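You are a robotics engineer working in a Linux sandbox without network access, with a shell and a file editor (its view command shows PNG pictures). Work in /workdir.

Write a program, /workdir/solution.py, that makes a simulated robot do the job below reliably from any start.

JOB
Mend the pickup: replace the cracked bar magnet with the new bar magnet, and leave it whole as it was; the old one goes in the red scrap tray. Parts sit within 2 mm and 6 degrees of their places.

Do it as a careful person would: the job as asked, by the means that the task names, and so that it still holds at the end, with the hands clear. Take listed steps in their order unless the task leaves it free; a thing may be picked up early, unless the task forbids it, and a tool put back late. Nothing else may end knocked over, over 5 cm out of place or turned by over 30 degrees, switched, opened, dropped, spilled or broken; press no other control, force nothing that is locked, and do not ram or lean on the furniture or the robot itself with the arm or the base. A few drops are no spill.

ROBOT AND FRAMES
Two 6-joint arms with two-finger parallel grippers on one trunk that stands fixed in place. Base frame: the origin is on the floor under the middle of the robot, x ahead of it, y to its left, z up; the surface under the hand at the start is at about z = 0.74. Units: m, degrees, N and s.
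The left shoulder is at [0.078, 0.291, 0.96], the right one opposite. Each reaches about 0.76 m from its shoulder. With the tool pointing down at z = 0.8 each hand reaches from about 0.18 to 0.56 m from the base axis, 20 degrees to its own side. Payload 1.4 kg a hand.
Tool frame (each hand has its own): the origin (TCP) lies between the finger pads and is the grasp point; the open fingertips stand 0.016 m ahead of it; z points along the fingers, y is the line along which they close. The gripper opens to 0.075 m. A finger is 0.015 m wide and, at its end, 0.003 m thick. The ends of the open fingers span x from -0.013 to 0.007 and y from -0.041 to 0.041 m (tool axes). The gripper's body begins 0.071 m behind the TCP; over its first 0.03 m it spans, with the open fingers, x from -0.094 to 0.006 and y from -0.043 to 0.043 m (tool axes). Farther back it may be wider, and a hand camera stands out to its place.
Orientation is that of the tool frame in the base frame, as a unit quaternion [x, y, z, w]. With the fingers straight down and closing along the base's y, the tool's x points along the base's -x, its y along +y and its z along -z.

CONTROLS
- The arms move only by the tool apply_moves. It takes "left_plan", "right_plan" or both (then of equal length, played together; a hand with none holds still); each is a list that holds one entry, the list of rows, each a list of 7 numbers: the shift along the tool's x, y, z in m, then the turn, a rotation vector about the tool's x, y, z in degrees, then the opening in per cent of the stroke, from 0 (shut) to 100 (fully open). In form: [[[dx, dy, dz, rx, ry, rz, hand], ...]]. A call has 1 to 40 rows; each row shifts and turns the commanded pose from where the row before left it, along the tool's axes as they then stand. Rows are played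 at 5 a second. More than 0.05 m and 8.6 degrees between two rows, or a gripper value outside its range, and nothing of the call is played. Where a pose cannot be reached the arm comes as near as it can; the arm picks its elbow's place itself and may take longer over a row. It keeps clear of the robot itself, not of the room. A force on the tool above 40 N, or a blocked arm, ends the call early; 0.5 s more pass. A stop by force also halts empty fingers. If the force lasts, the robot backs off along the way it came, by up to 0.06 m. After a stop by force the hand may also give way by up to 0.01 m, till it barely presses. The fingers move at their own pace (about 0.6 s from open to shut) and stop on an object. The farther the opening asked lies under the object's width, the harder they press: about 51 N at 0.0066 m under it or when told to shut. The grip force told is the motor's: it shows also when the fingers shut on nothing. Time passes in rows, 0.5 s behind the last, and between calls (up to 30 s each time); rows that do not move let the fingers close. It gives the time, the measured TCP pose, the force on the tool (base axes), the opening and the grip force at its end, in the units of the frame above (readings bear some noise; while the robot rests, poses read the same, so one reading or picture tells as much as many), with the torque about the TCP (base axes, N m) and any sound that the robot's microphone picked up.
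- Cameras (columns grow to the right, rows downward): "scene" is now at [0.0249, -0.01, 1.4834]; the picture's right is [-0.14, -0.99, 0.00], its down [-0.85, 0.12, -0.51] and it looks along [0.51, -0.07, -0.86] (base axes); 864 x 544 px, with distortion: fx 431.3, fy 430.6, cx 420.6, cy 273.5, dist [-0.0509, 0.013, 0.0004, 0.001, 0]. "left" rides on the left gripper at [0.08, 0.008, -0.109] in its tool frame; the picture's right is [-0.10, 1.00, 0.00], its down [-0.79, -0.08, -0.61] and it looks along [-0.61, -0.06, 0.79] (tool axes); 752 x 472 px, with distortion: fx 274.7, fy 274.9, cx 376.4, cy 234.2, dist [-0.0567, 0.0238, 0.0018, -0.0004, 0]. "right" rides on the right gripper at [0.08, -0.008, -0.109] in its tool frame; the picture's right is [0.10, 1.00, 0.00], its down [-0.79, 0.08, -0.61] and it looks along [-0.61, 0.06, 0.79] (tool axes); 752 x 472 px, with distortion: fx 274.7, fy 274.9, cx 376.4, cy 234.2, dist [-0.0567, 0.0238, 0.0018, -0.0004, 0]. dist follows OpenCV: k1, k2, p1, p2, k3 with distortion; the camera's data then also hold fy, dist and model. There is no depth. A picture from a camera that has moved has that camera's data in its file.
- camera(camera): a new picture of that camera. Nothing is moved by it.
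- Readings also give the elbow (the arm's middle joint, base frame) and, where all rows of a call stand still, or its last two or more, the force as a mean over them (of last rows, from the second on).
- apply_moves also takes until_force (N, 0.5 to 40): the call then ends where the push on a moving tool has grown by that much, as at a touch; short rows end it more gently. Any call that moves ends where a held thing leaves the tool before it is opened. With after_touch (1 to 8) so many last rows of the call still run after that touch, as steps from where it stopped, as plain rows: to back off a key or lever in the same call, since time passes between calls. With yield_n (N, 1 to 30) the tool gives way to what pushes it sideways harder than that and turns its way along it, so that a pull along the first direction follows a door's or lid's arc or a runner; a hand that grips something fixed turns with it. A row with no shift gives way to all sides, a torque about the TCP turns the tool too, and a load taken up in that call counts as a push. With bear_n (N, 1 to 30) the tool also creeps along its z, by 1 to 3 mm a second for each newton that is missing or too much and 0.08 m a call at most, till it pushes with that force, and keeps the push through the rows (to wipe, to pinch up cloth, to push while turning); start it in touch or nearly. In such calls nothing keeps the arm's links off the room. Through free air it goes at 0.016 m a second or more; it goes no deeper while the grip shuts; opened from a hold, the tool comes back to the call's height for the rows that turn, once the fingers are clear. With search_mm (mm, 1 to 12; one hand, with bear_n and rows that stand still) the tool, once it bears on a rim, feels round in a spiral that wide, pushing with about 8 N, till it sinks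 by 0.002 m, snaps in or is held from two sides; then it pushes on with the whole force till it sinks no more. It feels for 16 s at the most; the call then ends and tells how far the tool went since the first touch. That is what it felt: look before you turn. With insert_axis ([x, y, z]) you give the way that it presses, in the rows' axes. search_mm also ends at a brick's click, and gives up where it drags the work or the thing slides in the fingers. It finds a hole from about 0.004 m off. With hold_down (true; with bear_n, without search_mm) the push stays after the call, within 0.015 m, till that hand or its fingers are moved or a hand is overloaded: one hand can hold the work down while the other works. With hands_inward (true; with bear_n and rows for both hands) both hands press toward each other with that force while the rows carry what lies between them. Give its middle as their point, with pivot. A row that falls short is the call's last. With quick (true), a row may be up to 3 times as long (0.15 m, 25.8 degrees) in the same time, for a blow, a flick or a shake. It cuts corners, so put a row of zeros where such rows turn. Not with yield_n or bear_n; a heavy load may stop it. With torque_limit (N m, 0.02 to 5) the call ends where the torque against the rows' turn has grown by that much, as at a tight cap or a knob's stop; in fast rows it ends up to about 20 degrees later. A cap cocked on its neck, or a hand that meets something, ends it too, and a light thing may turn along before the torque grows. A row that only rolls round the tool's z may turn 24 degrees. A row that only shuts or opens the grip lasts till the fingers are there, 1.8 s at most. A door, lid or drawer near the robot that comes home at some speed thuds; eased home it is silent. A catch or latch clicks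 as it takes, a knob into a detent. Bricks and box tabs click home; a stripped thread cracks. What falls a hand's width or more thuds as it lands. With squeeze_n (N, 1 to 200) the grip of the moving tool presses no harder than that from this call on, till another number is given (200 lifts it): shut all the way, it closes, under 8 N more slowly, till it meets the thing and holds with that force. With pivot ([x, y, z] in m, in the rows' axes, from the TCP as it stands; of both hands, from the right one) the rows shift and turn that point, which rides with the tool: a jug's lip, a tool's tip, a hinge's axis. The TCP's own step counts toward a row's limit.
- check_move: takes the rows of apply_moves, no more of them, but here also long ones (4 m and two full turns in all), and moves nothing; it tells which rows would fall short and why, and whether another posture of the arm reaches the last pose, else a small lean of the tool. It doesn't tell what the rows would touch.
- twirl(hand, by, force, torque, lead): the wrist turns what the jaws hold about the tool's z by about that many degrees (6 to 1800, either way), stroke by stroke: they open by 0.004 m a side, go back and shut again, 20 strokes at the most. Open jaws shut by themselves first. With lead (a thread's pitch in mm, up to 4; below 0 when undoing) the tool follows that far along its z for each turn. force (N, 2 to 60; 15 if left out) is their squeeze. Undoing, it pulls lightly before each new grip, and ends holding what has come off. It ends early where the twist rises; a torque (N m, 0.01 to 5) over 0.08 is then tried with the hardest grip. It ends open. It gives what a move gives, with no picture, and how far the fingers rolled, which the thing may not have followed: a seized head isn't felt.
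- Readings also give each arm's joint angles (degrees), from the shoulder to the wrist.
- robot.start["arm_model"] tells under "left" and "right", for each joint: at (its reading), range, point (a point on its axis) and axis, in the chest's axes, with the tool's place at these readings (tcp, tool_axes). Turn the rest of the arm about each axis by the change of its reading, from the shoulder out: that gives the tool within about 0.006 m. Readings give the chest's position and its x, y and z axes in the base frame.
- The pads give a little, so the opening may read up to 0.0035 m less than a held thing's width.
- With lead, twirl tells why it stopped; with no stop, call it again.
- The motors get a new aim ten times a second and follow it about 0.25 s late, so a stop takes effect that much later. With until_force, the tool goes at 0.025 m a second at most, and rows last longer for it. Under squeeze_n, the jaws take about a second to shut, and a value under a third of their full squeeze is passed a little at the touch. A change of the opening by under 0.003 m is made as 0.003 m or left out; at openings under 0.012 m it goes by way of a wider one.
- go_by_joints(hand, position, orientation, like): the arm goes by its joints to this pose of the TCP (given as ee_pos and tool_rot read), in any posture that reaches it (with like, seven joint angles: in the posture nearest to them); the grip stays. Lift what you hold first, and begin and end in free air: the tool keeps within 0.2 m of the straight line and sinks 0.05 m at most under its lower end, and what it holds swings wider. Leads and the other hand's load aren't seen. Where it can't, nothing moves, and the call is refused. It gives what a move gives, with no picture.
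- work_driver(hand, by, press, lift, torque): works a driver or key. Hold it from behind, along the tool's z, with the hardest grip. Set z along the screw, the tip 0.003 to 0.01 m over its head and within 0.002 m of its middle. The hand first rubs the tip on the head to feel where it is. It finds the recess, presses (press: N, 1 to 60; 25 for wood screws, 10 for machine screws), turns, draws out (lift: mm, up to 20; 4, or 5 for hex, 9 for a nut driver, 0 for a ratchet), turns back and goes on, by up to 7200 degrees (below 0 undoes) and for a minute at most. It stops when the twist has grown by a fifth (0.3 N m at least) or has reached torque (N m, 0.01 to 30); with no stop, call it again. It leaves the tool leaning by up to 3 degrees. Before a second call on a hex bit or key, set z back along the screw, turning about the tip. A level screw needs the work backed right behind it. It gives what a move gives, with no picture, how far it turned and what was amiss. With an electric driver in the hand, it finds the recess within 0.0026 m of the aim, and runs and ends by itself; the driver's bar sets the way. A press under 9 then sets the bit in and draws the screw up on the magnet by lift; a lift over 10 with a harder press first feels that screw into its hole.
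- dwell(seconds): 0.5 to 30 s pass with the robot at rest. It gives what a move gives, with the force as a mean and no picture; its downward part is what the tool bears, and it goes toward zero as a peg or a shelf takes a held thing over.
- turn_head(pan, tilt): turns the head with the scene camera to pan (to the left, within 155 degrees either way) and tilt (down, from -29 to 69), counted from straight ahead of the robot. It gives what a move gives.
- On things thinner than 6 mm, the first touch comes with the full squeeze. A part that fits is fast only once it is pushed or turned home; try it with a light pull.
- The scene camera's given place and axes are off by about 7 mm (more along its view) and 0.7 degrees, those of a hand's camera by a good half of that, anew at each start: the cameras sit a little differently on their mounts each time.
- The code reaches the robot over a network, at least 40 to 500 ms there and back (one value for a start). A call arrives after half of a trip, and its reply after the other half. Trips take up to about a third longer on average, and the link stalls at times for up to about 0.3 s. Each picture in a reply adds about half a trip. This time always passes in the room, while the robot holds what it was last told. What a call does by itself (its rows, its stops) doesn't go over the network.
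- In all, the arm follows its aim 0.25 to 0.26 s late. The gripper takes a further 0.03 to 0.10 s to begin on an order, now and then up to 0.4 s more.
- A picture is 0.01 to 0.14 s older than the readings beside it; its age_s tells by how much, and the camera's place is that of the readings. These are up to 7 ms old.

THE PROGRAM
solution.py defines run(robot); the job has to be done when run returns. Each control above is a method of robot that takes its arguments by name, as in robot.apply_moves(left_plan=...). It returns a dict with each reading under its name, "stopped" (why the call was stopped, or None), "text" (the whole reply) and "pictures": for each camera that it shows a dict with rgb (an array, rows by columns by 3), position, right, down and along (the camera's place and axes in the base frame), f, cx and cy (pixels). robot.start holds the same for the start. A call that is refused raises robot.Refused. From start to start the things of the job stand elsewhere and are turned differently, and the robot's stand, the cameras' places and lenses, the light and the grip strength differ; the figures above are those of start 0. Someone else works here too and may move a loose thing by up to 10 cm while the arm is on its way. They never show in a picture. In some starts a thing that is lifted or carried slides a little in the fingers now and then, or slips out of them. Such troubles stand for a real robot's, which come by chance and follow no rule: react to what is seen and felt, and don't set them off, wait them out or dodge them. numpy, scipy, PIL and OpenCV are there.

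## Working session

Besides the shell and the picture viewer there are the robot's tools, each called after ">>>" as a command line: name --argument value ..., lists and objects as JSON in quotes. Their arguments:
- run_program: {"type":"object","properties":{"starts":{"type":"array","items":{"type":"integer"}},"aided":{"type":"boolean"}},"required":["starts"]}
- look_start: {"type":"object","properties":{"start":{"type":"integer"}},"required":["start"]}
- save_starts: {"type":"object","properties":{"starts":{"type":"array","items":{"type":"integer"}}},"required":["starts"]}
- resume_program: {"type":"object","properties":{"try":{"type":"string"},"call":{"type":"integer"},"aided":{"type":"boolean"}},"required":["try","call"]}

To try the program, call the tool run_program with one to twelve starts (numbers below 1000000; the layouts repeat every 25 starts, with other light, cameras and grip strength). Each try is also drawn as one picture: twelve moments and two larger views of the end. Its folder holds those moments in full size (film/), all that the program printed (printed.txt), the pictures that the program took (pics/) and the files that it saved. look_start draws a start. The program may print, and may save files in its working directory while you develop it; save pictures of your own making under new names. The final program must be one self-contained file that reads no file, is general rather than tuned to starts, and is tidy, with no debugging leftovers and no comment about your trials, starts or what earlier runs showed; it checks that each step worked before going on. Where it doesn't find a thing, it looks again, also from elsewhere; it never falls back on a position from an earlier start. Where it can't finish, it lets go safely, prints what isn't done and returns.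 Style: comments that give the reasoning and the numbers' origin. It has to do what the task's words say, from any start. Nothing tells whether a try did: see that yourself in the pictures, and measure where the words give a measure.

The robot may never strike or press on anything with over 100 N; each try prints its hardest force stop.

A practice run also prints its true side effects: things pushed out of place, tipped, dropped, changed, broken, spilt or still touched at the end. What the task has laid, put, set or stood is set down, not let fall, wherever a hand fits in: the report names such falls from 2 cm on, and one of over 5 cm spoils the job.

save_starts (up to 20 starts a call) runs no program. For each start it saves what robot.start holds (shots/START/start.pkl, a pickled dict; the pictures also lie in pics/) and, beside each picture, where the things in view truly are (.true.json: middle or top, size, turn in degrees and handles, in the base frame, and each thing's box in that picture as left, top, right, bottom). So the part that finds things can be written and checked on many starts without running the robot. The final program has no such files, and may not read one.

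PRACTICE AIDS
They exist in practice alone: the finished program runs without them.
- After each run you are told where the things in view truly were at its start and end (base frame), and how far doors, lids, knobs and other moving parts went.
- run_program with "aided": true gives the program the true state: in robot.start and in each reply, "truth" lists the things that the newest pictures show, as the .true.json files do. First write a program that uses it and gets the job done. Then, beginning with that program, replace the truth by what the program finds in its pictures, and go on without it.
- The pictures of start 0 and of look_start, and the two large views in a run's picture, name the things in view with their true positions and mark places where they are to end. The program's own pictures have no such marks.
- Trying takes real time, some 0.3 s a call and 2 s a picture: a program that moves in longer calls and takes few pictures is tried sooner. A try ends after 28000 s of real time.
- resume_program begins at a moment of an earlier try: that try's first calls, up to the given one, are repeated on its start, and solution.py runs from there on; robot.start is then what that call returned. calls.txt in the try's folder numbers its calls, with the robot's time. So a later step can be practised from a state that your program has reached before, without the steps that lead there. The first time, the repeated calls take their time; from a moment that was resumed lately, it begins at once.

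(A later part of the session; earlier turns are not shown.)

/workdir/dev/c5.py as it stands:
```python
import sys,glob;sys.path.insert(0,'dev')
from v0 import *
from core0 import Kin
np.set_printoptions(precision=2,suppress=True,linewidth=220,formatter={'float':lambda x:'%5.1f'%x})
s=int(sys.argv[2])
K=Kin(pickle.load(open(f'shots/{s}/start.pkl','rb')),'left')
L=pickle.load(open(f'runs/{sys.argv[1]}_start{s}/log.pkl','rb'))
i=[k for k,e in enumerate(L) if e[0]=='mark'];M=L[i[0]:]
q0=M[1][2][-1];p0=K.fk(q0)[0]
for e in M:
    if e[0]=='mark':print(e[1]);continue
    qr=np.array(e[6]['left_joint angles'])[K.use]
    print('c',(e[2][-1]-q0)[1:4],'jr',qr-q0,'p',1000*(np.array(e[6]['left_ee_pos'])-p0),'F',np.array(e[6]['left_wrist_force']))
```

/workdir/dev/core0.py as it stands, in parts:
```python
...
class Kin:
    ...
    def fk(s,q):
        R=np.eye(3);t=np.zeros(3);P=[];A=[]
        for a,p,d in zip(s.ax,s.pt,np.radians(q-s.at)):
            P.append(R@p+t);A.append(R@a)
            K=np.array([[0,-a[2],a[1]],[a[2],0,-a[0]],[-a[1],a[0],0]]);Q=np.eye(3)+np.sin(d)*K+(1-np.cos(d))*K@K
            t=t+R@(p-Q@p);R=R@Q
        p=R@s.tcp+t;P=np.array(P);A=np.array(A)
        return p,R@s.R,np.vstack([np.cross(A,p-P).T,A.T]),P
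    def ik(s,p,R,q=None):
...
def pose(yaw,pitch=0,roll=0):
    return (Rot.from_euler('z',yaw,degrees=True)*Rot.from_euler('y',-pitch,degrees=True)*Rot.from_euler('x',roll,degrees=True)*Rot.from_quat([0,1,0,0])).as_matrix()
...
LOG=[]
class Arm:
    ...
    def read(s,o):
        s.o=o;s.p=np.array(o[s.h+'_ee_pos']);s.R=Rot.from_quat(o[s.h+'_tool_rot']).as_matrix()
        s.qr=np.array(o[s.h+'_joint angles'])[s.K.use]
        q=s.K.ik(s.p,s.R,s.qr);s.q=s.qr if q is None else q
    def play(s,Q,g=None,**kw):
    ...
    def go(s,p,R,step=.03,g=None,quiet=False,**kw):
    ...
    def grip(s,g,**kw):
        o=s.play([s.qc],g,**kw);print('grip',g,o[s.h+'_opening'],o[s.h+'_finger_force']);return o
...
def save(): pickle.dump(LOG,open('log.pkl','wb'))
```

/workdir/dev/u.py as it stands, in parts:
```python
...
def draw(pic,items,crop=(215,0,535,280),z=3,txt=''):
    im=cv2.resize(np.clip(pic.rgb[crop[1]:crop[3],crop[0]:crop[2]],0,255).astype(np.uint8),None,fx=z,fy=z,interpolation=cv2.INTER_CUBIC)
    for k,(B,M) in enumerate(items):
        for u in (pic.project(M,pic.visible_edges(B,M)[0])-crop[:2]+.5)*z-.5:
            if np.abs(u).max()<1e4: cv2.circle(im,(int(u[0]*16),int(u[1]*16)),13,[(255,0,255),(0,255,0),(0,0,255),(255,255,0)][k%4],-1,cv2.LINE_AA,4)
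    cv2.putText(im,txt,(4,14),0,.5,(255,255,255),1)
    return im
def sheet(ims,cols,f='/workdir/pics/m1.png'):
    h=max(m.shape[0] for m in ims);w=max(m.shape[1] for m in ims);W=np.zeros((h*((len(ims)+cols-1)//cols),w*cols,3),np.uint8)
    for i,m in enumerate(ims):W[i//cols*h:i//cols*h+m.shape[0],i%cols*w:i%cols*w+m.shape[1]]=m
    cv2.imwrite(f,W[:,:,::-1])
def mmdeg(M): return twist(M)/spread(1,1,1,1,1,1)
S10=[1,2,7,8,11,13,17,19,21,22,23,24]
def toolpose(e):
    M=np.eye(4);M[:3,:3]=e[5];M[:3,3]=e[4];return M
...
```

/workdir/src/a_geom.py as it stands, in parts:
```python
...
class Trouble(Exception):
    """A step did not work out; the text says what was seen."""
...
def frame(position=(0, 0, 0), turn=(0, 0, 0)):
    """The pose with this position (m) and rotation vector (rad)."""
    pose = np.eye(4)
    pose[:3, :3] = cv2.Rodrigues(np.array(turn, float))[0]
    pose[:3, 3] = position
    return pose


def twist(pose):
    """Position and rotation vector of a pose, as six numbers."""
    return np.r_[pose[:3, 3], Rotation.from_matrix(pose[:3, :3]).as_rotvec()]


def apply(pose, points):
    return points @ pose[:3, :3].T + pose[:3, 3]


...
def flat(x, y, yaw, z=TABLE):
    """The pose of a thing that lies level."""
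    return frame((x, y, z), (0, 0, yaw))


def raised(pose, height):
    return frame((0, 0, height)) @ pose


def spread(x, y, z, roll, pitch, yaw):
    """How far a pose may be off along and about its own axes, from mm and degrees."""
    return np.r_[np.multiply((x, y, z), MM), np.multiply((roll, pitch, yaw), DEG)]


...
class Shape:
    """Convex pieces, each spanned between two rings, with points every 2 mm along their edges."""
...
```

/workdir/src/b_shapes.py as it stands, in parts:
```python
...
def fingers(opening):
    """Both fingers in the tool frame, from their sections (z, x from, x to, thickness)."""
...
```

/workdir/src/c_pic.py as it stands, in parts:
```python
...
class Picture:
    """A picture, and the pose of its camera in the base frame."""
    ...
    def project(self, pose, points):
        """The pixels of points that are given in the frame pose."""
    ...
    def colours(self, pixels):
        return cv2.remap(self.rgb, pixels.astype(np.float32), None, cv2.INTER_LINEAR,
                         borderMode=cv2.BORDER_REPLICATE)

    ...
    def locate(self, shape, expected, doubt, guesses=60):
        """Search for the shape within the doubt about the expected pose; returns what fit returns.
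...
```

View /workdir/pics/m1.png

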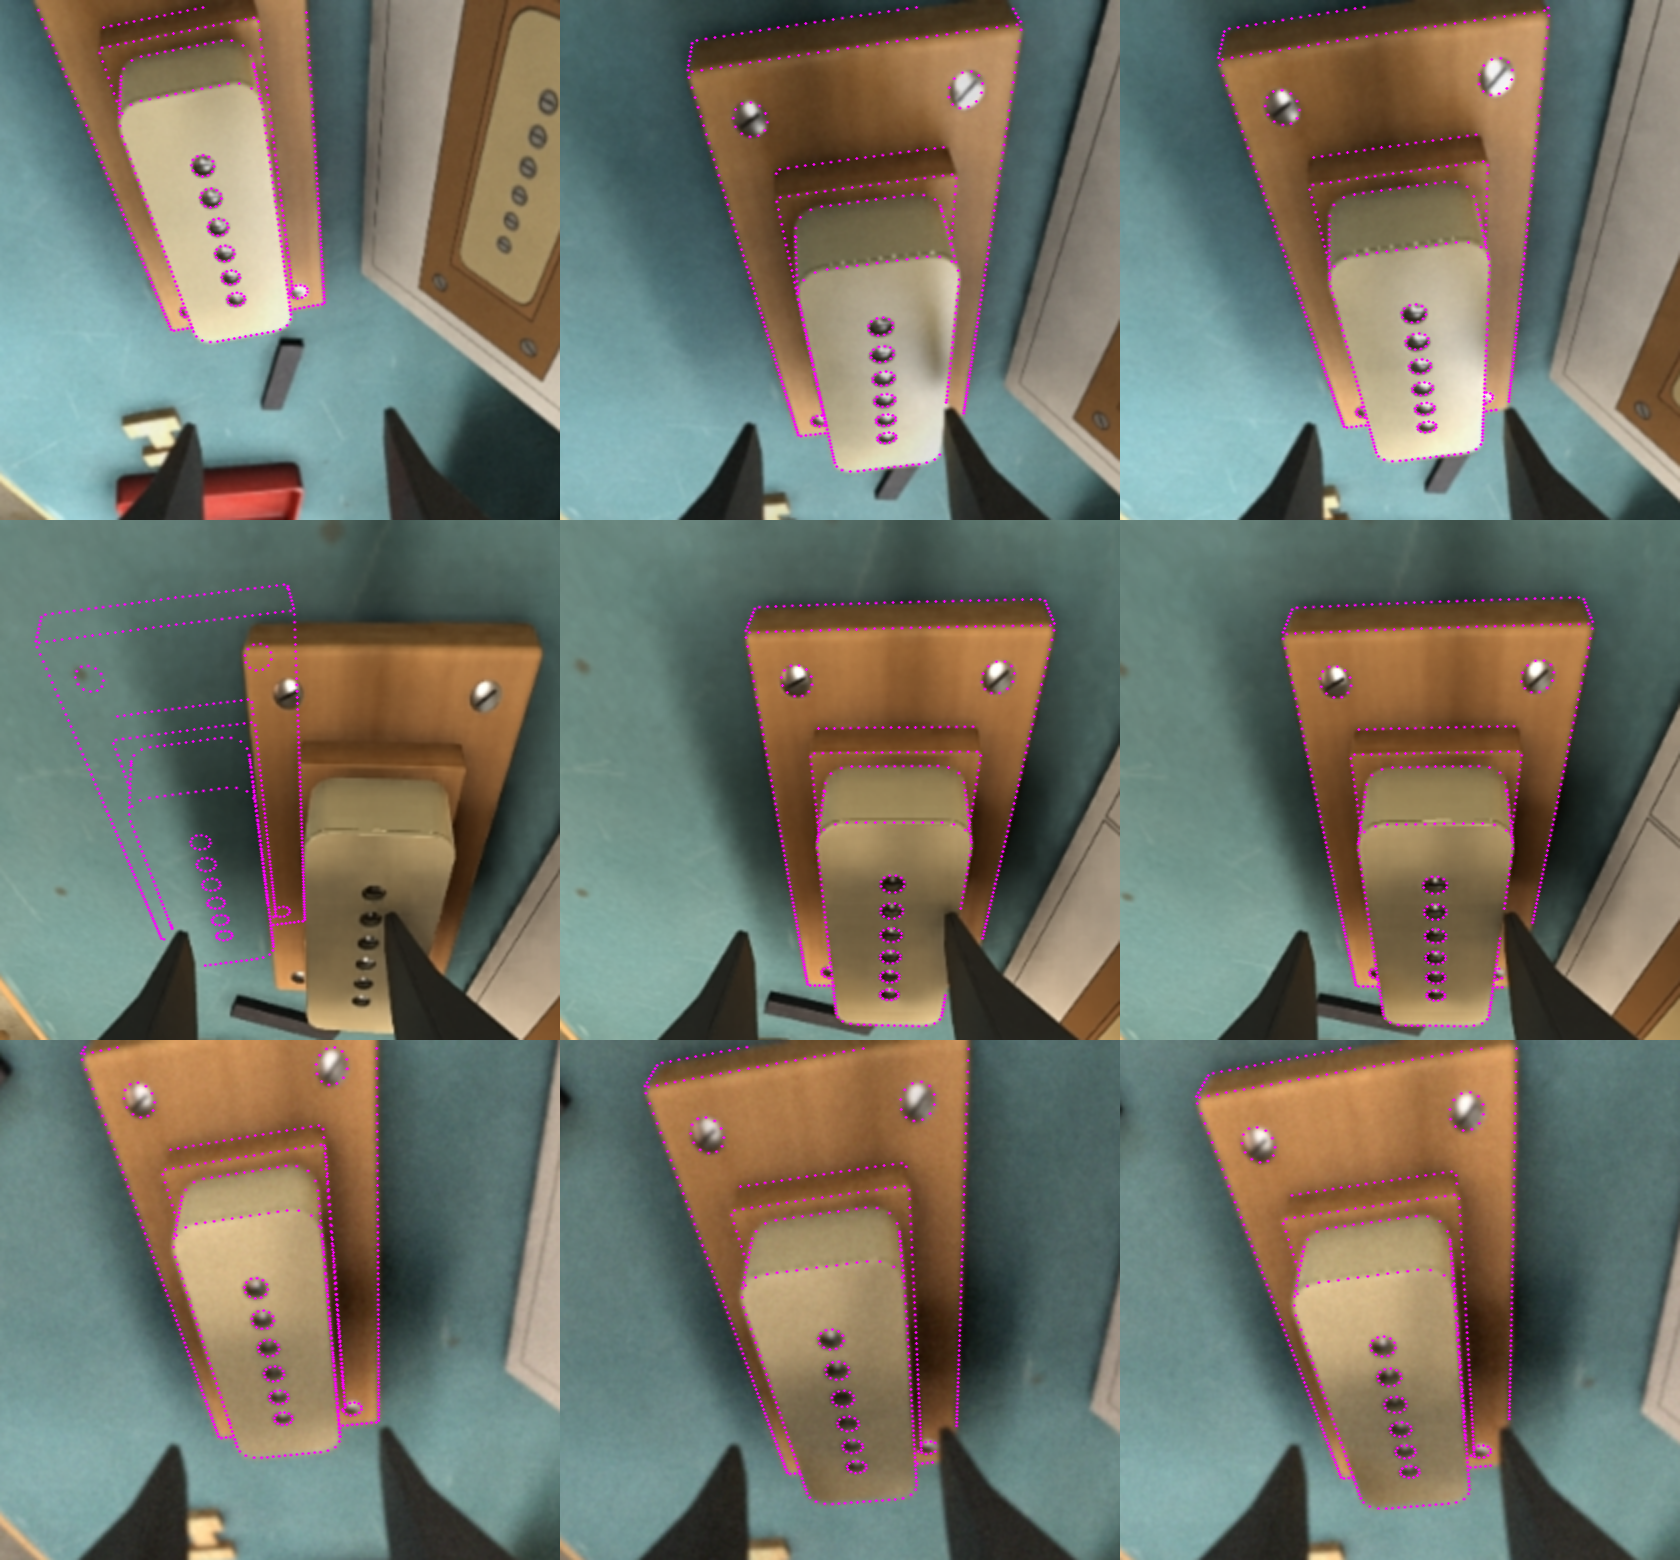

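```bash
cd /workdir; cat > dev/d5.py <<'E'
exec(open('/workdir/dev/u.py').read())
for s in (22,23,21):
    L=pickle.load(open(f'runs/010_start{s}/log.pkl','rb'))
    print(s);X0=None
    for e in L[9:]:
        if e[0]=='pic':
            if e[1]!='left' or e[2]=='scene':continue
            X=inv(toolpose(e))@Picture(e[3]).pose;X0=X if X0 is None else X0
            print('   pic',e[2],mmdeg(X@inv(X0)))
        elif e[1]=='left' and s!=21: print(len(e[2]),e[6]['t'],np.array(e[6]['left_joint angles'])[[0,1,3,4,5,6]],'lag',e[2][-1]-e[5],e[6]['left_wrist_force'])
E
python dev/d5.py | grep -v fing | cut -c1-170
```

```text
22
1 11.8 [-10.40 -26.40 119.10  76.90  88.50 -10.00] lag [ -0.21  -0.66   0.54  -0.54  -0.50  -0.35] [1.5, -0.5, 0.3]
1 13.3 [-10.40 -26.40 119.10  76.90  88.50 -10.00] lag [ -0.14  -0.65   0.54  -0.57  -0.37  -0.18] [0.4, -0.1, 1.7]
1 14.8 [-10.40 -26.50 119.20  76.90  88.40 -10.10] lag [ -0.20  -0.62   0.52  -0.58  -0.38  -0.24] [0.8, -0.1, 1.3]
1 16.3 [-10.70 -26.50 119.20  76.90  88.20 -10.60] lag [  0.19  -0.58   0.50  -0.55  -0.04   0.34] [0.2, -0.5, 1.2]
6 18.3 [ 22.20  -6.40 115.00  56.90  90.10   2.10] lag [  0.70   0.43  -0.89  -0.41   1.10   1.03] [-2.1, 1.6, -1.6]
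12 21.4 [ 25.40  44.50  59.60  66.00  69.70 -63.30] lag [ -0.07   0.57   0.45  -0.20  -0.20  -0.64] [-6.0, 2.9, -1.4]
3 22.8 [ 22.60  68.70  28.60  75.00  69.60 -66.30] lag [ -0.60  -2.23   5.46  -3.67  -0.20  -0.32] [-4.6, 0.7, -0.4]
   pic cover [  5.25  -2.40   5.53   0.80   0.62  -0.50]
1 24.1 [ 22.40  64.90  41.60  64.10  70.10 -65.60] lag [ -0.45  -0.17  -1.42   1.51   0.14  -0.06] [2.0, -0.5, -0.5]
   pic cover [  1.03   0.85  -2.19  -0.54  -0.17   0.22]
1 25.4 [ 22.20  66.30  38.90  66.80  69.20 -66.10] lag [ -0.25   0.37  -0.82   0.64  -0.04  -0.68] [-5.0, 1.1, 0.8]
1 26.4 [ 22.50  66.00  40.00  65.60  70.00 -66.10] lag [  0.06  -0.81  -0.61   0.23   0.13  -0.66] [3.5, -1.2, -0.2]
1 27.3 [ 22.20  66.20  39.20  66.30  69.80 -66.10] lag [ -0.17  -1.16  -1.36   1.11  -0.44  -0.65] [4.4, -1.2, -0.4]
   pic fine [  1.54   0.10   0.01  -0.10   0.07   0.01]
1 28.7 [ 22.50  66.40  38.30  66.80  69.70 -66.00] lag [  0.12  -1.01  -0.88   0.80  -0.33  -0.58] [0.9, 0.1, -1.2]
1 29.6 [ 22.20  66.00  39.40  66.60  69.80 -66.10] lag [ -0.10  -0.84  -0.38   0.83   0.25  -0.56] [3.4, -2.4, 0.3]
1 30.6 [ 22.50  66.50  38.20  67.20  69.80 -66.00] lag [  0.08  -1.17  -0.77   0.47  -0.33  -0.47] [-2.7, 0.9, -0.8]
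   pic fine [  1.41   1.20  -1.98  -0.20   0.07   0.02]
1 32.0 [ 22.20  66.90  37.30  67.20  69.50 -66.20] lag [ -0.40   0.40  -0.04  -0.14  -0.21  -0.77] [-5.3, 1.2, 0.3]
1 32.9 [ 21.90  66.40  39.00  66.00  69.50 -66.40] lag [ -0.19  -0.24  -0.74   0.49   0.40  -0.75] [-4.9, 1.7, 0.0]
1 33.9 [ 22.00  66.50  38.40  66.60  69.70 -66.60] lag [  0.08   0.75  -1.28   0.89   0.28  -0.39] [-4.3, 1.0, -0.4]
   pic fine [  1.58   0.44  -0.46  -0.26  -0.04  -0.05]
1 35.2 [ 22.40  65.70  41.60  64.90  69.80 -65.40] lag [  0.33  -1.63   0.47  -0.37   0.36  -0.04] [0.2, 1.3, -0.4]
1 36.2 [ 22.50  65.70  40.40  65.90  69.70 -65.80] lag [  0.22  -1.64  -0.05   0.06   0.31  -0.70] [-1.0, 0.0, -1.6]
1 37.2 [ 22.30  64.90  41.80  64.70  69.60 -65.80] lag [  0.22  -0.95   0.10  -0.06  -0.12  -0.71] [7.0, -1.7, -0.1]
   pic fine [  1.23  -0.80   0.89  -0.02   0.15   0.04]
1 38.5 [ 22.50  63.70  44.90  63.00  69.60 -65.70] lag [  0.24  -0.89  -0.25  -0.02   0.56  -0.67] [0.3, -2.1, 0.1]
1 39.5 [ 22.60  63.90  44.00  63.90  69.90 -65.70] lag [  0.16  -1.02  -0.81   0.30   0.25  -0.79] [-2.9, 1.4, -0.8]
1 40.5 [ 22.30  63.80  43.90  63.60  69.60 -65.80] lag [ -0.07  -0.72  -1.15  -0.11  -0.25  -0.75] [-1.0, 0.3, -1.6]
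   pic fine [  1.72   0.33  -0.39  -0.12   0.03   0.06]
23
1 10.7 [ -9.90 -26.40 119.00  77.80  88.60  -9.80] lag [ -0.45  -0.62   0.52  -0.34  -0.64  -0.61] [1.9, -0.4, 1.7]
1 12.1 [ -9.90 -26.30 119.00  77.80  88.70  -9.80] lag [ -0.41  -0.62   0.50  -0.31  -0.63  -0.57] [-0.3, -0.2, -0.4]
1 13.4 [ -9.90 -26.30 119.10  77.80  88.70  -9.80] lag [ -0.46  -0.71   0.52  -0.37  -0.66  -0.62] [0.2, -0.6, 0.9]
1 15.1 [ -9.90 -26.40 119.10  77.80  88.70  -9.80] lag [ -0.46  -0.71   0.52  -0.37  -0.66  -0.62] [0.1, 0.7, 0.7]
6 17.0 [ 21.80  -5.60 114.00  57.10  90.10   2.30] lag [  1.12  -0.40   0.08  -0.66   1.12   0.67] [-2.1, 1.7, -0.6]
12 20.2 [ 25.20  44.60  60.20  65.10  69.80 -63.60] lag [  0.27   0.65  -0.23   0.76  -0.30  -0.17] [-5.0, 2.2, -1.0]
3 21.6 [ 22.00  66.20  33.70  71.00  69.70 -66.10] lag [ -0.19   0.59  -0.03   0.68  -0.61  -0.46] [-6.6, 2.4, -0.4]
   pic cover [ -1.16   0.91   0.85  -0.05  -0.10   0.07]
1 22.9 [ 22.40  66.60  38.30  67.90  69.80 -66.10] lag [  0.21  -1.62   1.52  -2.16  -0.60  -0.44] [6.9, -1.6, 0.9]
   pic cover [ -1.81   2.20  -0.52  -0.27  -0.16   0.12]
1 24.1 [ 22.20  65.80  38.50  66.50  69.80 -66.20] lag [ -0.29  -0.95   0.98  -0.92  -0.55  -0.11] [5.6, -2.4, -0.1]
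1 24.9 [ 22.40  66.20  38.80  68.00  69.50 -66.10] lag [  0.29   0.02   1.15  -0.42  -0.32  -0.00] [-7.5, 2.4, -0.3]
1 25.9 [ 22.20  66.20  38.60  66.70  70.20 -66.30] lag [ -0.27  -1.17   0.74  -0.77   0.10  -0.09] [7.3, -1.9, -0.1]
   pic fine [  0.59   1.11   2.10   0.19  -0.08  -0.19]
1 27.2 [ 22.40  65.50  36.70  68.10  69.60 -66.00] lag [  0.33  -0.32   0.77  -0.37  -0.31   0.33] [-6.3, 2.9, 0.4]
1 28.1 [ 22.40  66.90  37.80  67.20  69.80 -66.20] lag [  0.16   0.31   1.44  -1.37   0.45  -0.22] [3.6, -0.8, 3.2]
1 29.0 [ 22.30  66.40  38.00  67.30  69.80 -65.80] lag [  0.14  -1.19   1.30  -1.47   0.36   0.09] [-6.4, 3.3, -1.4]
   pic fine [ -2.61   2.56  -0.68  -0.23  -0.24   0.19]
1 30.2 [ 22.00  67.20  35.80  66.90  69.70 -66.50] lag [ -0.38   0.44   0.98  -0.89  -0.43  -0.41] [3.8, -1.3, 0.8]
1 31.1 [ 22.00  67.30  37.30  67.30  69.70 -66.50] lag [ -0.34  -1.56   1.58  -0.17  -0.24  -0.25] [6.9, -2.5, -0.5]
1 32.1 [ 22.00  66.90  37.40  67.00  70.00 -66.30] lag [ -0.29  -1.12   1.26  -1.02   0.07   0.20] [7.1, -2.3, 0.0]
   pic fine [ -0.14   0.21   1.91   0.28  -0.07  -0.14]
1 33.3 [ 22.40  65.00  41.20  65.30  69.80 -65.90] lag [  0.40  -1.24   1.15  -1.18  -0.50   0.27] [7.1, -1.4, 0.9]
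1 34.3 [ 22.40  64.40  42.40  64.60  69.80 -65.90] lag [  0.37  -0.64  -0.19  -0.35  -0.49  -0.32] [0.6, 0.2, -1.1]
1 35.2 [ 22.60  64.80  40.60  66.60  69.60 -66.20] lag [  0.20   0.98  -0.36  -0.33  -0.24  -0.09] [-7.3, 2.9, -0.7]
   pic fine [ -1.05   1.54   0.61  -0.01  -0.04   0.08]
1 36.4 [ 22.30  64.10  43.10  64.30  69.80 -65.80] lag [ -0.21  -1.04   1.00  -1.28   0.20   0.06] [6.6, -2.1, 1.1]
1 37.3 [ 22.60  63.70  43.80  63.70  69.70 -65.90] lag [  0.24  -1.04   0.98  -1.21  -0.31  -0.34] [7.6, -0.6, 0.7]
1 38.2 [ 22.30  63.60  44.20  63.70  69.80 -66.10] lag [ -0.16  -0.68   0.14  -0.83   0.20  -0.16] [-1.2, 0.7, -0.4]
   pic fine [ -1.22   1.37   0.55   0.06  -0.17   0.06]
21
   pic cover [  0.94   1.58  -0.78  -0.00   0.02   0.02]
   pic cover [  1.82   1.31  -0.36   0.03   0.13   0.05]
   pic fine [  1.40   1.50  -0.52   0.07   0.06   0.07]
   pic fine [  1.65   0.90  -0.71   0.03  -0.02   0.04]
   pic fine [  2.36   1.35  -0.69  -0.02   0.12  -0.12]
   pic fine [  1.79   1.43  -0.25   0.09   0.11   0.07]
   pic fine [  1.41   1.25  -0.56   0.01   0.01   0.00]
```

```bash
cd /workdir; cat > dev/e2.py <<'E'
def run(robot):
    try: main(robot)
    finally: save()
def main(robot):
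    L=Arm(robot,'left');Rr=Arm(robot,'right')
    Rr.go([.21,-.33,1.0],pose(0,10),quiet=True)
    T={t['name']:t for t in robot.start['truth']}
    L.grip(50)
    c=np.array(T['pickup cover']['centre']);y=T['pickup cover']['yaw'];R=pose(y,22)
    def rest(n):
        for k in range(n):
            o=robot.dwell(seconds=.5);L.read(o);LOG.append(('move','left',np.array([L.qc]),0,{},L.q.copy(),o))
    def line(p1,n,R):
        p0=L.K.fk(L.qc)[0];L.play([L.K.ik(p0+(p1-p0)*(1-np.cos(np.pi*(i+1)/n))/2,R,L.qc) for i in range(n)])
    L.go([.3,.2,.96],pose(-20,15),quiet=True);L.go(c+[-.06,0,.12],R,quiet=True)
    LOG.append(('mark','fast'))
    L.go(c+[0,0,.06],R,quiet=True);rest(5)
    p0=c+[0,0,.06]
    for k in range(3):
        LOG.append(('mark','step'));line(p0+[.002*(k%2),0,-.003*k],1,R);rest(3)
    for k in range(3):
        LOG.append(('mark','step, 6 rows'));line(p0+[.002*(k%2),0,-.003*k],6,R);rest(3)
    line(c+[-.06,0,.12],12,R)
    LOG.append(('mark','smooth'));line(p0,14,R);rest(4)
E
cat dev/core0.py dev/e2.py > solution.py
```

```text
(no output)
```

>>> run_program --starts '[22]' --aided true

```text
start 22: the program ran to its end; ended at 59 s after 40 calls; force stops 0; side effects: none; picture: runs/013_start22/film.png
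truly, at the start (base frame, m): new bar magnet middle [0.555, -0.051, 0.743], turned -109.0 degrees; wound bobbin middle [0.545, 0.08, 0.782], turned -90.0 degrees; pickup cover middle [0.545, 0.08, 0.779], turned -90.0 degrees; red scrap tray top [0.486, -0.184, 0.744], turned -10.0 degrees; magnet rest middle [0.475, -0.09, 0.744], turned -90.0 degrees; red scrap tray middle [0.486, -0.184, 0.752], turned -10.0 degrees; pickup leaflet middle [0.698, 0.224, 0.873], turned -91.0 degrees
truly, at the end (base frame, m): new bar magnet middle [0.555, -0.051, 0.743], turned -109.0 degrees; wound bobbin middle [0.545, 0.08, 0.782], turned -90.0 degrees; pickup cover middle [0.545, 0.08, 0.779], turned -90.0 degrees; red scrap tray top [0.486, -0.184, 0.744], turned -10.0 degrees; magnet rest middle [0.475, -0.09, 0.744], turned -90.0 degrees; pickup leaflet middle [0.698, 0.224, 0.873], turned -91.0 degrees; red scrap tray middle [0.486, -0.184, 0.752], turned -10.0 degrees
grip 50 0.0381 0.0
```

```bash
cd /workdir; python dev/c5.py 013 22
```

```text
fast
c [  0.0   0.0   0.0] jr [ -0.0   0.7  -1.5   1.4   0.3   0.2] p [ -0.9   1.9   0.5] F [ -5.2   1.9  -0.6]
c [ -0.1  -0.4   0.5] jr [ -0.0   1.1  -2.4   1.9   0.3   0.2] p [ -0.6   1.8   0.8] F [  1.7  -1.4   1.1]
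c [ -0.1  -0.4   0.5] jr [ -0.0   1.1  -2.3   1.9   0.3   0.2] p [ -0.6   1.9   0.7] F [  2.4  -1.4   0.5]
c [ -0.1  -0.4   0.5] jr [ -0.0   1.1  -2.3   1.9   0.3   0.2] p [ -0.7   2.0   0.7] F [  2.2  -0.8   1.5]
c [ -0.1  -0.4   0.5] jr [ -0.0   1.1  -2.3   1.9   0.3   0.2] p [ -0.7   2.0   0.6] F [  2.3  -0.7   0.7]
c [ -0.1  -0.4   0.5] jr [ -0.0   1.1  -2.3   1.9   0.3   0.2] p [ -0.7   2.1   0.5] F [  2.5  -1.1   0.8]
step
c [ -0.7   0.6  -0.5] jr [  0.2   0.4   0.9  -0.3   0.4   0.3] p [ -3.0   0.8  -7.0] F [ -4.9   1.7  -0.7]
c [ -0.7   0.6  -0.5] jr [ -0.0   0.4   0.7  -0.2   0.3   0.2] p [ -2.0   1.9  -6.7] F [ -0.5   0.7  -0.4]
c [ -0.7   0.6  -0.5] jr [ -0.0   0.4   0.7  -0.2   0.3   0.2] p [ -1.9   1.9  -6.6] F [ -1.2  -0.5  -1.6]
c [ -0.7   0.6  -0.5] jr [ -0.0   0.4   0.6  -0.2   0.3   0.2] p [ -1.8   1.9  -6.5] F [ -0.7  -0.3  -1.0]
step
c [  0.3  -0.9  -0.1] jr [ -0.0   1.1  -1.4   0.4   0.3   0.2] p [  2.2   1.3  -3.2] F [ -5.3   1.8  -0.4]
c [  0.3  -0.9  -0.1] jr [ -0.0   1.1  -1.5   0.5   0.3   0.2] p [  2.2   0.8  -2.8] F [ -2.1   1.1  -0.2]
c [  0.3  -0.9  -0.1] jr [ -0.0   1.1  -1.6   0.5   0.3   0.2] p [  2.2   0.8  -2.8] F [ -1.8  -0.1  -0.8]
c [  0.3  -0.9  -0.1] jr [ -0.0   1.1  -1.6   0.5   0.3   0.2] p [  2.3   0.8  -2.8] F [ -0.9   1.6  -0.3]
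step
c [ -0.9   2.2  -2.0] jr [  0.1   0.1   1.9  -1.6   0.3   0.2] p [ -0.7   1.3  -9.3] F [ -1.8   0.6   0.0]
c [ -0.9   2.2  -2.0] jr [  0.1   0.1   1.9  -1.6   0.3   0.2] p [ -0.6   1.3  -9.3] F [ -1.7   1.2  -0.6]
c [ -0.9   2.2  -2.0] jr [  0.1   0.1   1.9  -1.6   0.3   0.2] p [ -0.6   1.2  -9.2] F [ -2.2   0.7  -0.3]
c [ -0.9   2.2  -2.0] jr [ -0.0  -0.0   2.0  -1.7   0.3   0.2] p [ -0.2   1.9  -9.0] F [  1.8  -1.8  -0.5]
step, 6 rows
c [ -0.7   0.6  -0.5] jr [  0.1   0.6   0.1  -0.8   0.3   0.2] p [  1.8   0.2  -5.1] F [ -0.5  -0.1  -0.3]
c [ -0.7   0.6  -0.5] jr [  0.1   0.6   0.1  -0.8   0.3   0.2] p [  1.8   0.2  -5.1] F [ -1.6   0.1  -1.2]
c [ -0.7   0.6  -0.5] jr [  0.1   0.6   0.1  -0.8   0.3   0.2] p [  1.9   0.2  -5.0] F [ -1.0  -0.7  -0.5]
c [ -0.7   0.6  -0.5] jr [  0.1   0.6   0.1  -0.8   0.3   0.2] p [  1.9   0.2  -4.9] F [ -0.8   0.1  -1.3]
step, 6 rows
c [  0.3  -0.9  -0.1] jr [ -0.0   1.3  -1.9   0.2   0.3   0.2] p [  3.9  -0.2  -2.6] F [ -1.2   1.4  -0.2]
c [  0.3  -0.9  -0.1] jr [ -0.0   1.3  -1.9   0.2   0.3   0.2] p [  4.0  -0.3  -2.6] F [ -1.1   0.0  -0.1]
c [  0.3  -0.9  -0.1] jr [ -0.0   1.3  -1.9   0.2   0.3   0.2] p [  4.0  -0.3  -2.5] F [ -2.0   1.1   0.5]
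c [  0.3  -0.9  -0.1] jr [ -0.0   1.3  -1.9   0.2   0.3   0.2] p [  4.0  -0.3  -2.5] F [ -1.4   0.5   0.2]
step, 6 rows
c [ -0.9   2.2  -2.0] jr [  0.1   0.1   1.2  -1.5   0.3   0.2] p [  1.7  -0.0  -5.5] F [  1.0   0.3  -0.2]
c [ -0.9   2.2  -2.0] jr [  0.1   0.1   1.2  -1.5   0.3   0.2] p [  1.6   0.1  -5.5] F [  0.6  -0.5   0.7]
c [ -0.9   2.2  -2.0] jr [  0.1   0.1   1.2  -1.5   0.3   0.2] p [  1.6   0.1  -5.6] F [  0.0  -0.8   0.9]
c [ -0.9   2.2  -2.0] jr [  0.1   0.1   1.2  -1.5   0.3   0.2] p [  1.6   0.1  -5.6] F [  0.1  -0.4   0.2]
c [-22.3  27.0  -6.3] jr [  2.5 -20.7  26.9  -7.0   0.3   2.6] p [-56.2   0.6  52.3] F [  2.3  -1.1   0.1]
smooth
c [ -0.7   0.6  -0.5] jr [  0.3  -1.0   0.1  -0.8   0.3   0.8] p [  3.9  -3.2   9.3] F [  0.6  -0.4   0.0]
c [ -0.7   0.6  -0.5] jr [  0.3  -1.0   0.1  -0.8   0.3   0.8] p [  3.8  -3.1   9.0] F [ -0.4   0.1   0.6]
c [ -0.7   0.6  -0.5] jr [  0.3  -1.0   0.1  -0.8   0.3   0.8] p [  3.8  -3.0   8.9] F [ -1.3   0.6  -0.4]
c [ -0.7   0.6  -0.5] jr [  0.3  -1.0   0.1  -0.8   0.3   0.8] p [  3.8  -2.9   8.8] F [ -0.6   0.3   1.3]
c [ -0.7   0.6  -0.5] jr [  0.3  -1.0   0.1  -0.8   0.3   0.8] p [  3.8  -3.0   8.6] F [ -1.0  -0.3   0.4]
```

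```bash
cd /workdir; cat > src/d_arm.py <<'E'
# ---------------------------------------------------------------- one arm

def tool_pose(position, yaw, lean):
    """The tool pointing down, its camera toward the robot at yaw 0, leaning toward the camera by lean."""
    return frame(position, (0, 0, yaw)) @ frame(turn=(0, np.pi - lean, 0))


class Arm:
    """Moves one arm smoothly, making up for its joints' friction, and looks through its camera."""

    # Half of each joint's dead band (degrees): so far its aim must lead before it follows.
    BAND = np.array([0.1, 0.95, 0.3, 0.2, 0.36, 0.32])

    def __init__(self, robot, hand):
        self.robot, self.hand = robot, hand
        start = robot.start
        model = start["arm_model"][hand]
        self.used = [k for k, axis in enumerate(model["axis"]) if norm(axis) > 0.5]  # of seven, one is a blank
        chest = np.array(start["chest axes"]).T
        self.model_angles, self.limits = (np.array(model[key])[self.used] for key in ("at", "range"))
        self.pivots = np.array(model["point"])[self.used] @ chest.T + start["chest position"]
        self.axes = np.array(model["axis"])[self.used] @ chest.T
        self.axes /= norm(self.axes, axis=1)[:, None]
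        self.model_tool = frame(chest @ model["tcp"] + start["chest position"],
                                Rotation.from_matrix(chest @ np.array(model["tool_axes"]).T).as_rotvec())
        self.error = np.eye(4)  # shift, and turn about the TCP, from the read pose to the seen one
        self.read(start)
        self.aim = self.angles.copy()  # the joint angles of the commanded pose
        self.slack = np.zeros(6)  # where each joint stands in its dead band, from -1 to 1
        self.grip = 100.0
        self.mount = inv(self.reading) @ Picture(start["pictures"][hand]).pose
        self.mount_match = 0.0

    def forward(self, angles):
        """The tool's pose at these joint angles, and its Jacobian (per radian)."""
        moved, pivots, axes = np.eye(4), [], []
        for axis, pivot, angle in zip(self.axes, self.pivots, (angles - self.model_angles) * DEG):
            pivots.append(apply(moved, pivot))
            axes.append(moved[:3, :3] @ axis)
            turn = frame(turn=axis * angle)
            turn[:3, 3] = pivot - turn[:3, :3] @ pivot
            moved = moved @ turn
        pose = moved @ self.model_tool
        return pose, np.r_[np.cross(axes, pose[:3, 3] - pivots).T, np.transpose(axes)]

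    def solve(self, reading, angles):
        """Joint angles near the given ones at which the tool reads so; None if out of reach."""
        for _ in range(30):
            pose, jacobian = self.forward(angles)
            miss = np.r_[reading[:3, 3] - pose[:3, 3], twist(reading @ inv(pose))[3:]]
            if norm(miss) < 2e-5:
                return angles
            step = np.linalg.solve(jacobian.T @ jacobian + 1e-6 * np.eye(6), jacobian.T @ miss)
            angles = np.clip(angles + step / max(1, np.abs(step).max() / 0.4) / DEG, *self.limits.T)
        return None

    def corrected(self, pose, sign=1):
        """A read pose as it truly is, or with sign -1 a true pose as it will read."""
        error = self.error if sign > 0 else frame(*-twist(self.error).reshape(2, 3))
        result = error @ pose
        result[:3, 3] = pose[:3, 3] + error[:3, 3]
        return result

    @property
    def pose(self):
        return self.corrected(self.reading)

    def learn_pose(self, pose):
        """The tool was seen to be at this pose."""
        self.error = pose @ inv(self.reading)
        self.error[:3, 3] = pose[:3, 3] - self.reading[:3, 3]

    def read(self, reply):
        self.reply = reply
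        self.opening = reply[self.hand + "_opening"]
        self.reading = frame(reply[self.hand + "_ee_pos"],
                             Rotation.from_quat(reply[self.hand + "_tool_rot"]).as_rotvec())
        rounded = np.array(reply[self.hand + "_joint angles"])[self.used]
        exact = self.solve(self.reading, rounded)
        self.angles = rounded if exact is None else exact

    def play(self, aims, **options):
        """Play one row for each of these aims; says whether all were played."""
        poses = [self.forward(angles)[0] for angles in [self.aim, *aims]]
        rows = [[*(twist(inv(a) @ b) / (1, 1, 1, DEG, DEG, DEG)).tolist(), self.grip]
                for a, b in zip(poses, poses[1:])]
        self.read(self.robot.apply_moves(**{self.hand + "_plan": [rows]}, **options))
        played = not self.reply["stopped"] and "out of reach" not in self.reply["text"]
        self.aim = aims[-1].copy() if played else self.angles.copy()  # a stop re-bases the command
        return played

    def follow(self, waypoints, pace=1.0, **options):
        """Go along these joint angles, easing in and out, since an abrupt stop leaves the arm swinging."""
        path = np.array([self.angles, *waypoints])
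        poses = [self.forward(angles)[0] for angles in path]
        steps = np.array([twist(inv(a) @ b) for a, b in zip(poses, poses[1:])])
        rows = np.max([norm(steps[:, :3], axis=1) / 0.018, norm(steps[:, 3:], axis=1) / (4 * DEG),
                       np.abs(np.diff(path, axis=0)).max(1) / 4], axis=0) / pace
        marks = np.r_[0, np.cumsum(rows + 1e-6)]
        count = int(np.clip(marks[-1] + 5, 5, 38))
        eased = marks[-1] * (1 - np.cos(np.pi * np.arange(count + 1) / count)) / 2
        track = np.array([np.interp(eased, marks, column) for column in path.T]).T
        before, lag, slack, aims = self.angles, self.aim - self.angles, self.slack, []
        for a, b in zip(track, track[1:]):
            # A joint that is to turn by 0.15 degrees gets its aim carried across the whole dead band.
            slack = np.clip(slack + np.clip((b - a) / 0.075, -1, 1), -1, 1)
            aims.append(b + lag + (slack - self.slack) * self.BAND)
        played = self.play(aims + aims[-1:] * 2, **options)
        gained = (self.aim - self.angles - lag) / self.BAND
        moved = self.angles - before
        self.slack = np.where(np.abs(track - before).max(0) > 1, slack,
                              np.where(np.abs(moved) > 0.12, np.sign(moved), np.clip(self.slack + gained, -1, 1)))
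        return played

    def line(self, start, goal, angles):
        """Joint angles along the straight way between two true poses; None if it leaves the reach."""
        turn = twist(inv(start) @ goal)[3:]
        count = 1 + int(max(norm(goal[:3, 3] - start[:3, 3]) / 0.01, norm(turn) / (10 * DEG)))
        way = []
        for share in np.arange(1, count + 1) / count:
            pose = start @ frame(turn=turn * share)
            pose[:3, 3] += share * (goal[:3, 3] - start[:3, 3])
            angles = self.solve(self.corrected(pose, -1), angles)
            if angles is None:
                return None
            way.append(angles)
        return way

    def move(self, goal, pace=1.0, **options):
        way = self.line(self.pose, goal, self.angles)
        if way is None:
            raise Trouble(f"the {self.hand} arm does not reach {goal[:3, 3].round(3)}")
        return self.follow(way, pace, **options)

    def set_opening(self, opening, **options):
        self.grip = float(np.clip(100 * opening / 0.075, 0, 100))
        self.play([self.aim], **options)

    def look(self):
        """A picture from the hand's camera, in which the fingers are known to be in the way."""
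        picture = Picture(self.robot.camera(camera=self.hand)["pictures"][self.hand], self.pose @ self.mount)
        picture.in_front = [(fingers(self.opening), self.pose, 0.8 * MM)]
        return picture


E
cat > dev/e3.py <<'E'
import pickle
def run(robot):
    L=Arm(robot,'left');out=[]
    T={t['name']:t for t in robot.start['truth']}
    L.set_opening(.04)
    c=np.array(T['pickup cover']['centre']);y=T['pickup cover']['yaw']*DEG
    L.move(tool_pose(c+[-.06,0,.12],y,27*DEG));p0=c+[0,0,.06];rng=np.random.default_rng(0)
    B0=L.BAND.copy()
    for var in ('all','frozen','frozen0','all0'):
        L.BAND=B0
        for i in range(7):
            L.move(tool_pose(p0+[0,0,.02],y,27*DEG));L.move(tool_pose(p0,y,27*DEG));e0=mmdeg(L.pose,tool_pose(p0,y,27*DEG));E=[e0]
            G=tool_pose(p0+np.r_[rng.normal(0,.002,2),-.003],y,27*DEG)
            L.BAND=B0*(.5 if var.endswith('0') else 1)
            for k in range(3):
                G=raised(G,-.002)
                if var.startswith('all'): L.move(G)
                else:
                    P,J=L.forward(L.angles);m=np.r_[G[:3,3]-P[:3,3],twist(G@inv(P))[3:]];W=np.array([1,1,.5,.02,.02,.06])
                    J=J*W[:,None];d=np.linalg.solve(J.T@J+np.diag([1e-6,1,1e-6,1e-6,1,1e-4]),J.T@(m*W));L.follow([L.angles+d/DEG])
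                E.append(mmdeg(L.pose,G))
            out.append((var,np.array(E)));L.BAND=B0
    pickle.dump(out,open('out.pkl','wb'))
def mmdeg(A,B): return np.r_[1000*(A-B)[:3,3],twist(A@inv(B))[3:]/DEG]
E
cat src/*.py dev/e3.py > solution.py
```

```text
(no output)
```

>>> run_program --starts '[22,7,1]' --aided true

```text
start 22: the program ran to its end; ended at 324 s after 142 calls; force stops 0; side effects: none; picture: runs/014_start22/film.png
truly, at the start (base frame, m): new bar magnet middle [0.555, -0.051, 0.743], turned -109.0 degrees; wound bobbin middle [0.545, 0.08, 0.782], turned -90.0 degrees; pickup cover middle [0.545, 0.08, 0.779], turned -90.0 degrees; red scrap tray top [0.486, -0.184, 0.744], turned -10.0 degrees; magnet rest middle [0.475, -0.09, 0.744], turned -90.0 degrees; red scrap tray middle [0.486, -0.184, 0.752], turned -10.0 degrees; pickup leaflet middle [0.698, 0.224, 0.873], turned -91.0 degrees
truly, at the end (base frame, m): new bar magnet middle [0.555, -0.051, 0.743], turned -109.0 degrees; wound bobbin middle [0.545, 0.08, 0.782], turned -90.0 degrees; pickup cover middle [0.545, 0.08, 0.779], turned -90.0 degrees; red scrap tray top [0.486, -0.184, 0.744], turned -10.0 degrees; magnet rest middle [0.475, -0.09, 0.744], turned -90.0 degrees; pickup leaflet middle [0.698, 0.224, 0.873], turned -91.0 degrees; red scrap tray middle [0.486, -0.184, 0.752], turned -10.0 degrees

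start 7: the program ran to its end; ended at 298 s after 142 calls; force stops 0; side effects: none; picture: runs/014_start7/film.png
truly, at the start (base frame, m): new bar magnet middle [0.359, -0.141, 0.743], turned -127.0 degrees; wound bobbin middle [0.495, 0.08, 0.782], turned -90.0 degrees; pickup cover middle [0.495, 0.08, 0.779], turned -90.0 degrees; red scrap tray top [0.505, -0.21, 0.744], turned -90.0 degrees; magnet rest middle [0.425, -0.09, 0.744], turned -90.0 degrees; red scrap tray middle [0.505, -0.21, 0.752], turned -90.0 degrees; pickup leaflet middle [0.658, 0.256, 0.873], turned -85.0 degrees
truly, at the end (base frame, m): new bar magnet middle [0.359, -0.141, 0.743], turned -127.0 degrees; wound bobbin middle [0.495, 0.08, 0.782], turned -90.0 degrees; pickup cover middle [0.495, 0.08, 0.779], turned -90.0 degrees; red scrap tray top [0.505, -0.21, 0.744], turned -90.0 degrees; magnet rest middle [0.425, -0.09, 0.744], turned -90.0 degrees; pickup leaflet middle [0.658, 0.256, 0.873], turned -85.0 degrees; red scrap tray middle [0.505, -0.21, 0.752], turned -90.0 degrees

start 1: the program ran to its end; ended at 326 s after 142 calls; force stops 0; side effects: none; picture: runs/014_start1/film.png
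truly, at the start (base frame, m): new bar magnet middle [0.523, 0.129, 0.743], turned 166.0 degrees; wound bobbin middle [0.545, 0.23, 0.782], turned -90.0 degrees; pickup cover middle [0.545, 0.23, 0.779], turned -90.0 degrees; red scrap tray top [0.555, -0.06, 0.744], turned -90.0 degrees; magnet rest middle [0.475, 0.06, 0.744], turned -90.0 degrees; red scrap tray middle [0.555, -0.06, 0.752], turned -90.0 degrees; pickup leaflet middle [0.718, 0.386, 0.873], turned -97.0 degrees
truly, at the end (base frame, m): new bar magnet middle [0.523, 0.129, 0.743], turned 166.0 degrees; wound bobbin middle [0.545, 0.23, 0.782], turned -90.0 degrees; pickup cover middle [0.545, 0.23, 0.779], turned -90.0 degrees; red scrap tray top [0.555, -0.06, 0.744], turned -90.0 degrees; magnet rest middle [0.475, 0.06, 0.744], turned -90.0 degrees; pickup leaflet middle [0.718, 0.386, 0.873], turned -97.0 degrees; red scrap tray middle [0.555, -0.06, 0.752], turned -90.0 degrees
```

```bash
cd /workdir; cat > dev/d6.py <<'E'
exec(open('/workdir/dev/u.py').read())
for f in sorted(glob.glob(f'runs/{sys.argv[1]}_start*/out.pkl')):
    O=pickle.load(open(f,'rb'));print(f)
    for v in dict.fromkeys(o[0] for o in O):
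        E=np.array([o[1] for o in O if o[0]==v]);r=np.sqrt((E**2).mean(0))
        print('%8s'%v,*[x[:3] for x in r],r[-1][3:])
E
python dev/d6.py 014
```

```text
runs/014_start1/out.pkl
     all [  1.03   0.31   3.03] [  1.06   0.81   1.43] [  1.11   0.30   2.11] [  0.87   0.27   1.55] [  0.08   0.22   0.15]
  frozen [  1.00   0.38   1.54] [  1.32   0.73   2.23] [  1.14   0.44   2.25] [  1.53   0.27   1.56] [  0.08   0.52   0.16]
 frozen0 [  0.42   0.41   3.51] [  0.76   0.60   1.62] [  0.68   0.41   0.93] [  0.62   0.21   1.55] [  0.16   0.30   0.08]
    all0 [  1.16   0.59   3.95] [  1.43   0.98   2.76] [  1.42   0.40   2.51] [  0.70   0.33   1.84] [  0.06   0.21   0.10]
runs/014_start22/out.pkl
     all [  1.21   0.47   9.17] [  1.47   1.09   5.24] [  2.19   0.87   2.13] [  1.84   0.83   8.15] [  0.39   0.85   0.20]
  frozen [  1.66   0.54   8.39] [  1.25   1.08   4.51] [  0.60   0.53   1.60] [  0.51   0.47   1.59] [  0.30   0.69   0.08]
 frozen0 [  1.15   0.95   5.19] [  1.21   1.09   5.01] [  0.70   0.30   1.24] [  0.48   0.32   1.53] [  0.24   0.50   0.13]
    all0 [  1.06   0.85   9.94] [  1.50   0.98   4.38] [  1.05   1.15   3.10] [  1.32   0.73   3.64] [  0.13   0.42   0.13]
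runs/014_start7/out.pkl
     all [  1.71   0.97   2.50] [  0.90   0.86   2.15] [  1.30   0.56   1.98] [  0.63   0.68   0.99] [  0.15   0.09   0.24]
  frozen [  1.09   0.63   2.79] [  0.80   0.64   1.33] [  0.64   0.40   2.30] [  0.62   0.42   0.76] [  0.17   0.42   0.14]
 frozen0 [  1.88   0.75   2.12] [  1.10   0.73   1.64] [  0.90   0.50   1.67] [  0.95   0.41   1.25] [  0.14   0.39   0.07]
    all0 [  1.39   0.80   2.12] [  1.67   0.81   1.79] [  0.69   0.73   1.30] [  1.18   0.44   0.75] [  0.10   0.26   0.10]
```

```bash
cd /workdir; cat > dev/d7.py <<'E'
exec(open('/workdir/dev/u.py').read())
ims=[]
for s in S10:
    L=pickle.load(open(f'runs/010_start{s}/log.pkl','rb'))
    e=[e for e in L if e[0]=='pic'][0];p=Picture(e[3]);T={t['name']:t for t in e[9]}
    c=T['pickup cover'];F=flat(*c['centre'][:2],c['yaw']*DEG)
    W=Shape(BOARD+[(a+[0,0,.028],b+[0,0,.028],x) for a,b,x in COVER.pieces])
    M,q=p.locate(W,F,spread(12,12,3,.5,.5,3),20);p.pose=F@inv(M)@p.pose
    col=lambda M,P:p.colours(p.project(M,np.array([P])*MM)[None])[0,0].astype(int).tolist()
    fl=lambda n:flat(*T[n]['centre'][:2],T[n]['yaw']*DEG)
    print(s,'%.2f'%q,mmdeg(inv(F)@M)[[0,1,2,5]],'tab',col(F,(0,-60,0)),'wood',col(F,(60,0,16)),'cov',col(F,(0,10,50)),col(F,(0,-18,40)),'mag',col(fl('new bar magnet'),(0,0,6)),'tray',col(fl('red scrap tray'),(0,0,4)),'rest',col(fl('magnet rest'),(18,0,8)))
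    if s in(11,19,8,24):
        u=p.project(F,np.zeros((1,3)))[0].astype(int);ims.append(draw(p,[(W,F),(MAGNET,fl('new bar magnet')),(TRAY,fl('red scrap tray')),(REST,fl('magnet rest'))],(u[0]-80,u[1]-80,u[0]+200,u[1]+90),3))
sheet(ims,2)
print([t for t in e[9] if 'leaf' in t['name'] or 'rest' in t['name']])
E
python dev/d7.py
```

```text
Traceback (most recent call last):
  File "/workdir/dev/d7.py", line 11, in <module>
    print(s,'%.2f'%q,mmdeg(inv(F)@M)[[0,1,2,5]],'tab',col(F,(0,-60,0)),'wood',col(F,(60,0,16)),'cov',col(F,(0,10,50)),col(F,(0,-18,40)),'mag',col(fl('new bar magnet'),(0,0,6)),'tray',col(fl('red scrap tray'),(0,0,4)),'rest',col(fl('magnet rest'),(18,0,8)))
                                                                                                                                                                                           ~~^^^^^^^^^^^^^^^^^^
  File "/workdir/dev/d7.py", line 10, in <lambda>
    fl=lambda n:flat(*T[n]['centre'][:2],T[n]['yaw']*DEG)
                      ~~~~^^^^^^^^^^
KeyError: 'centre'
```

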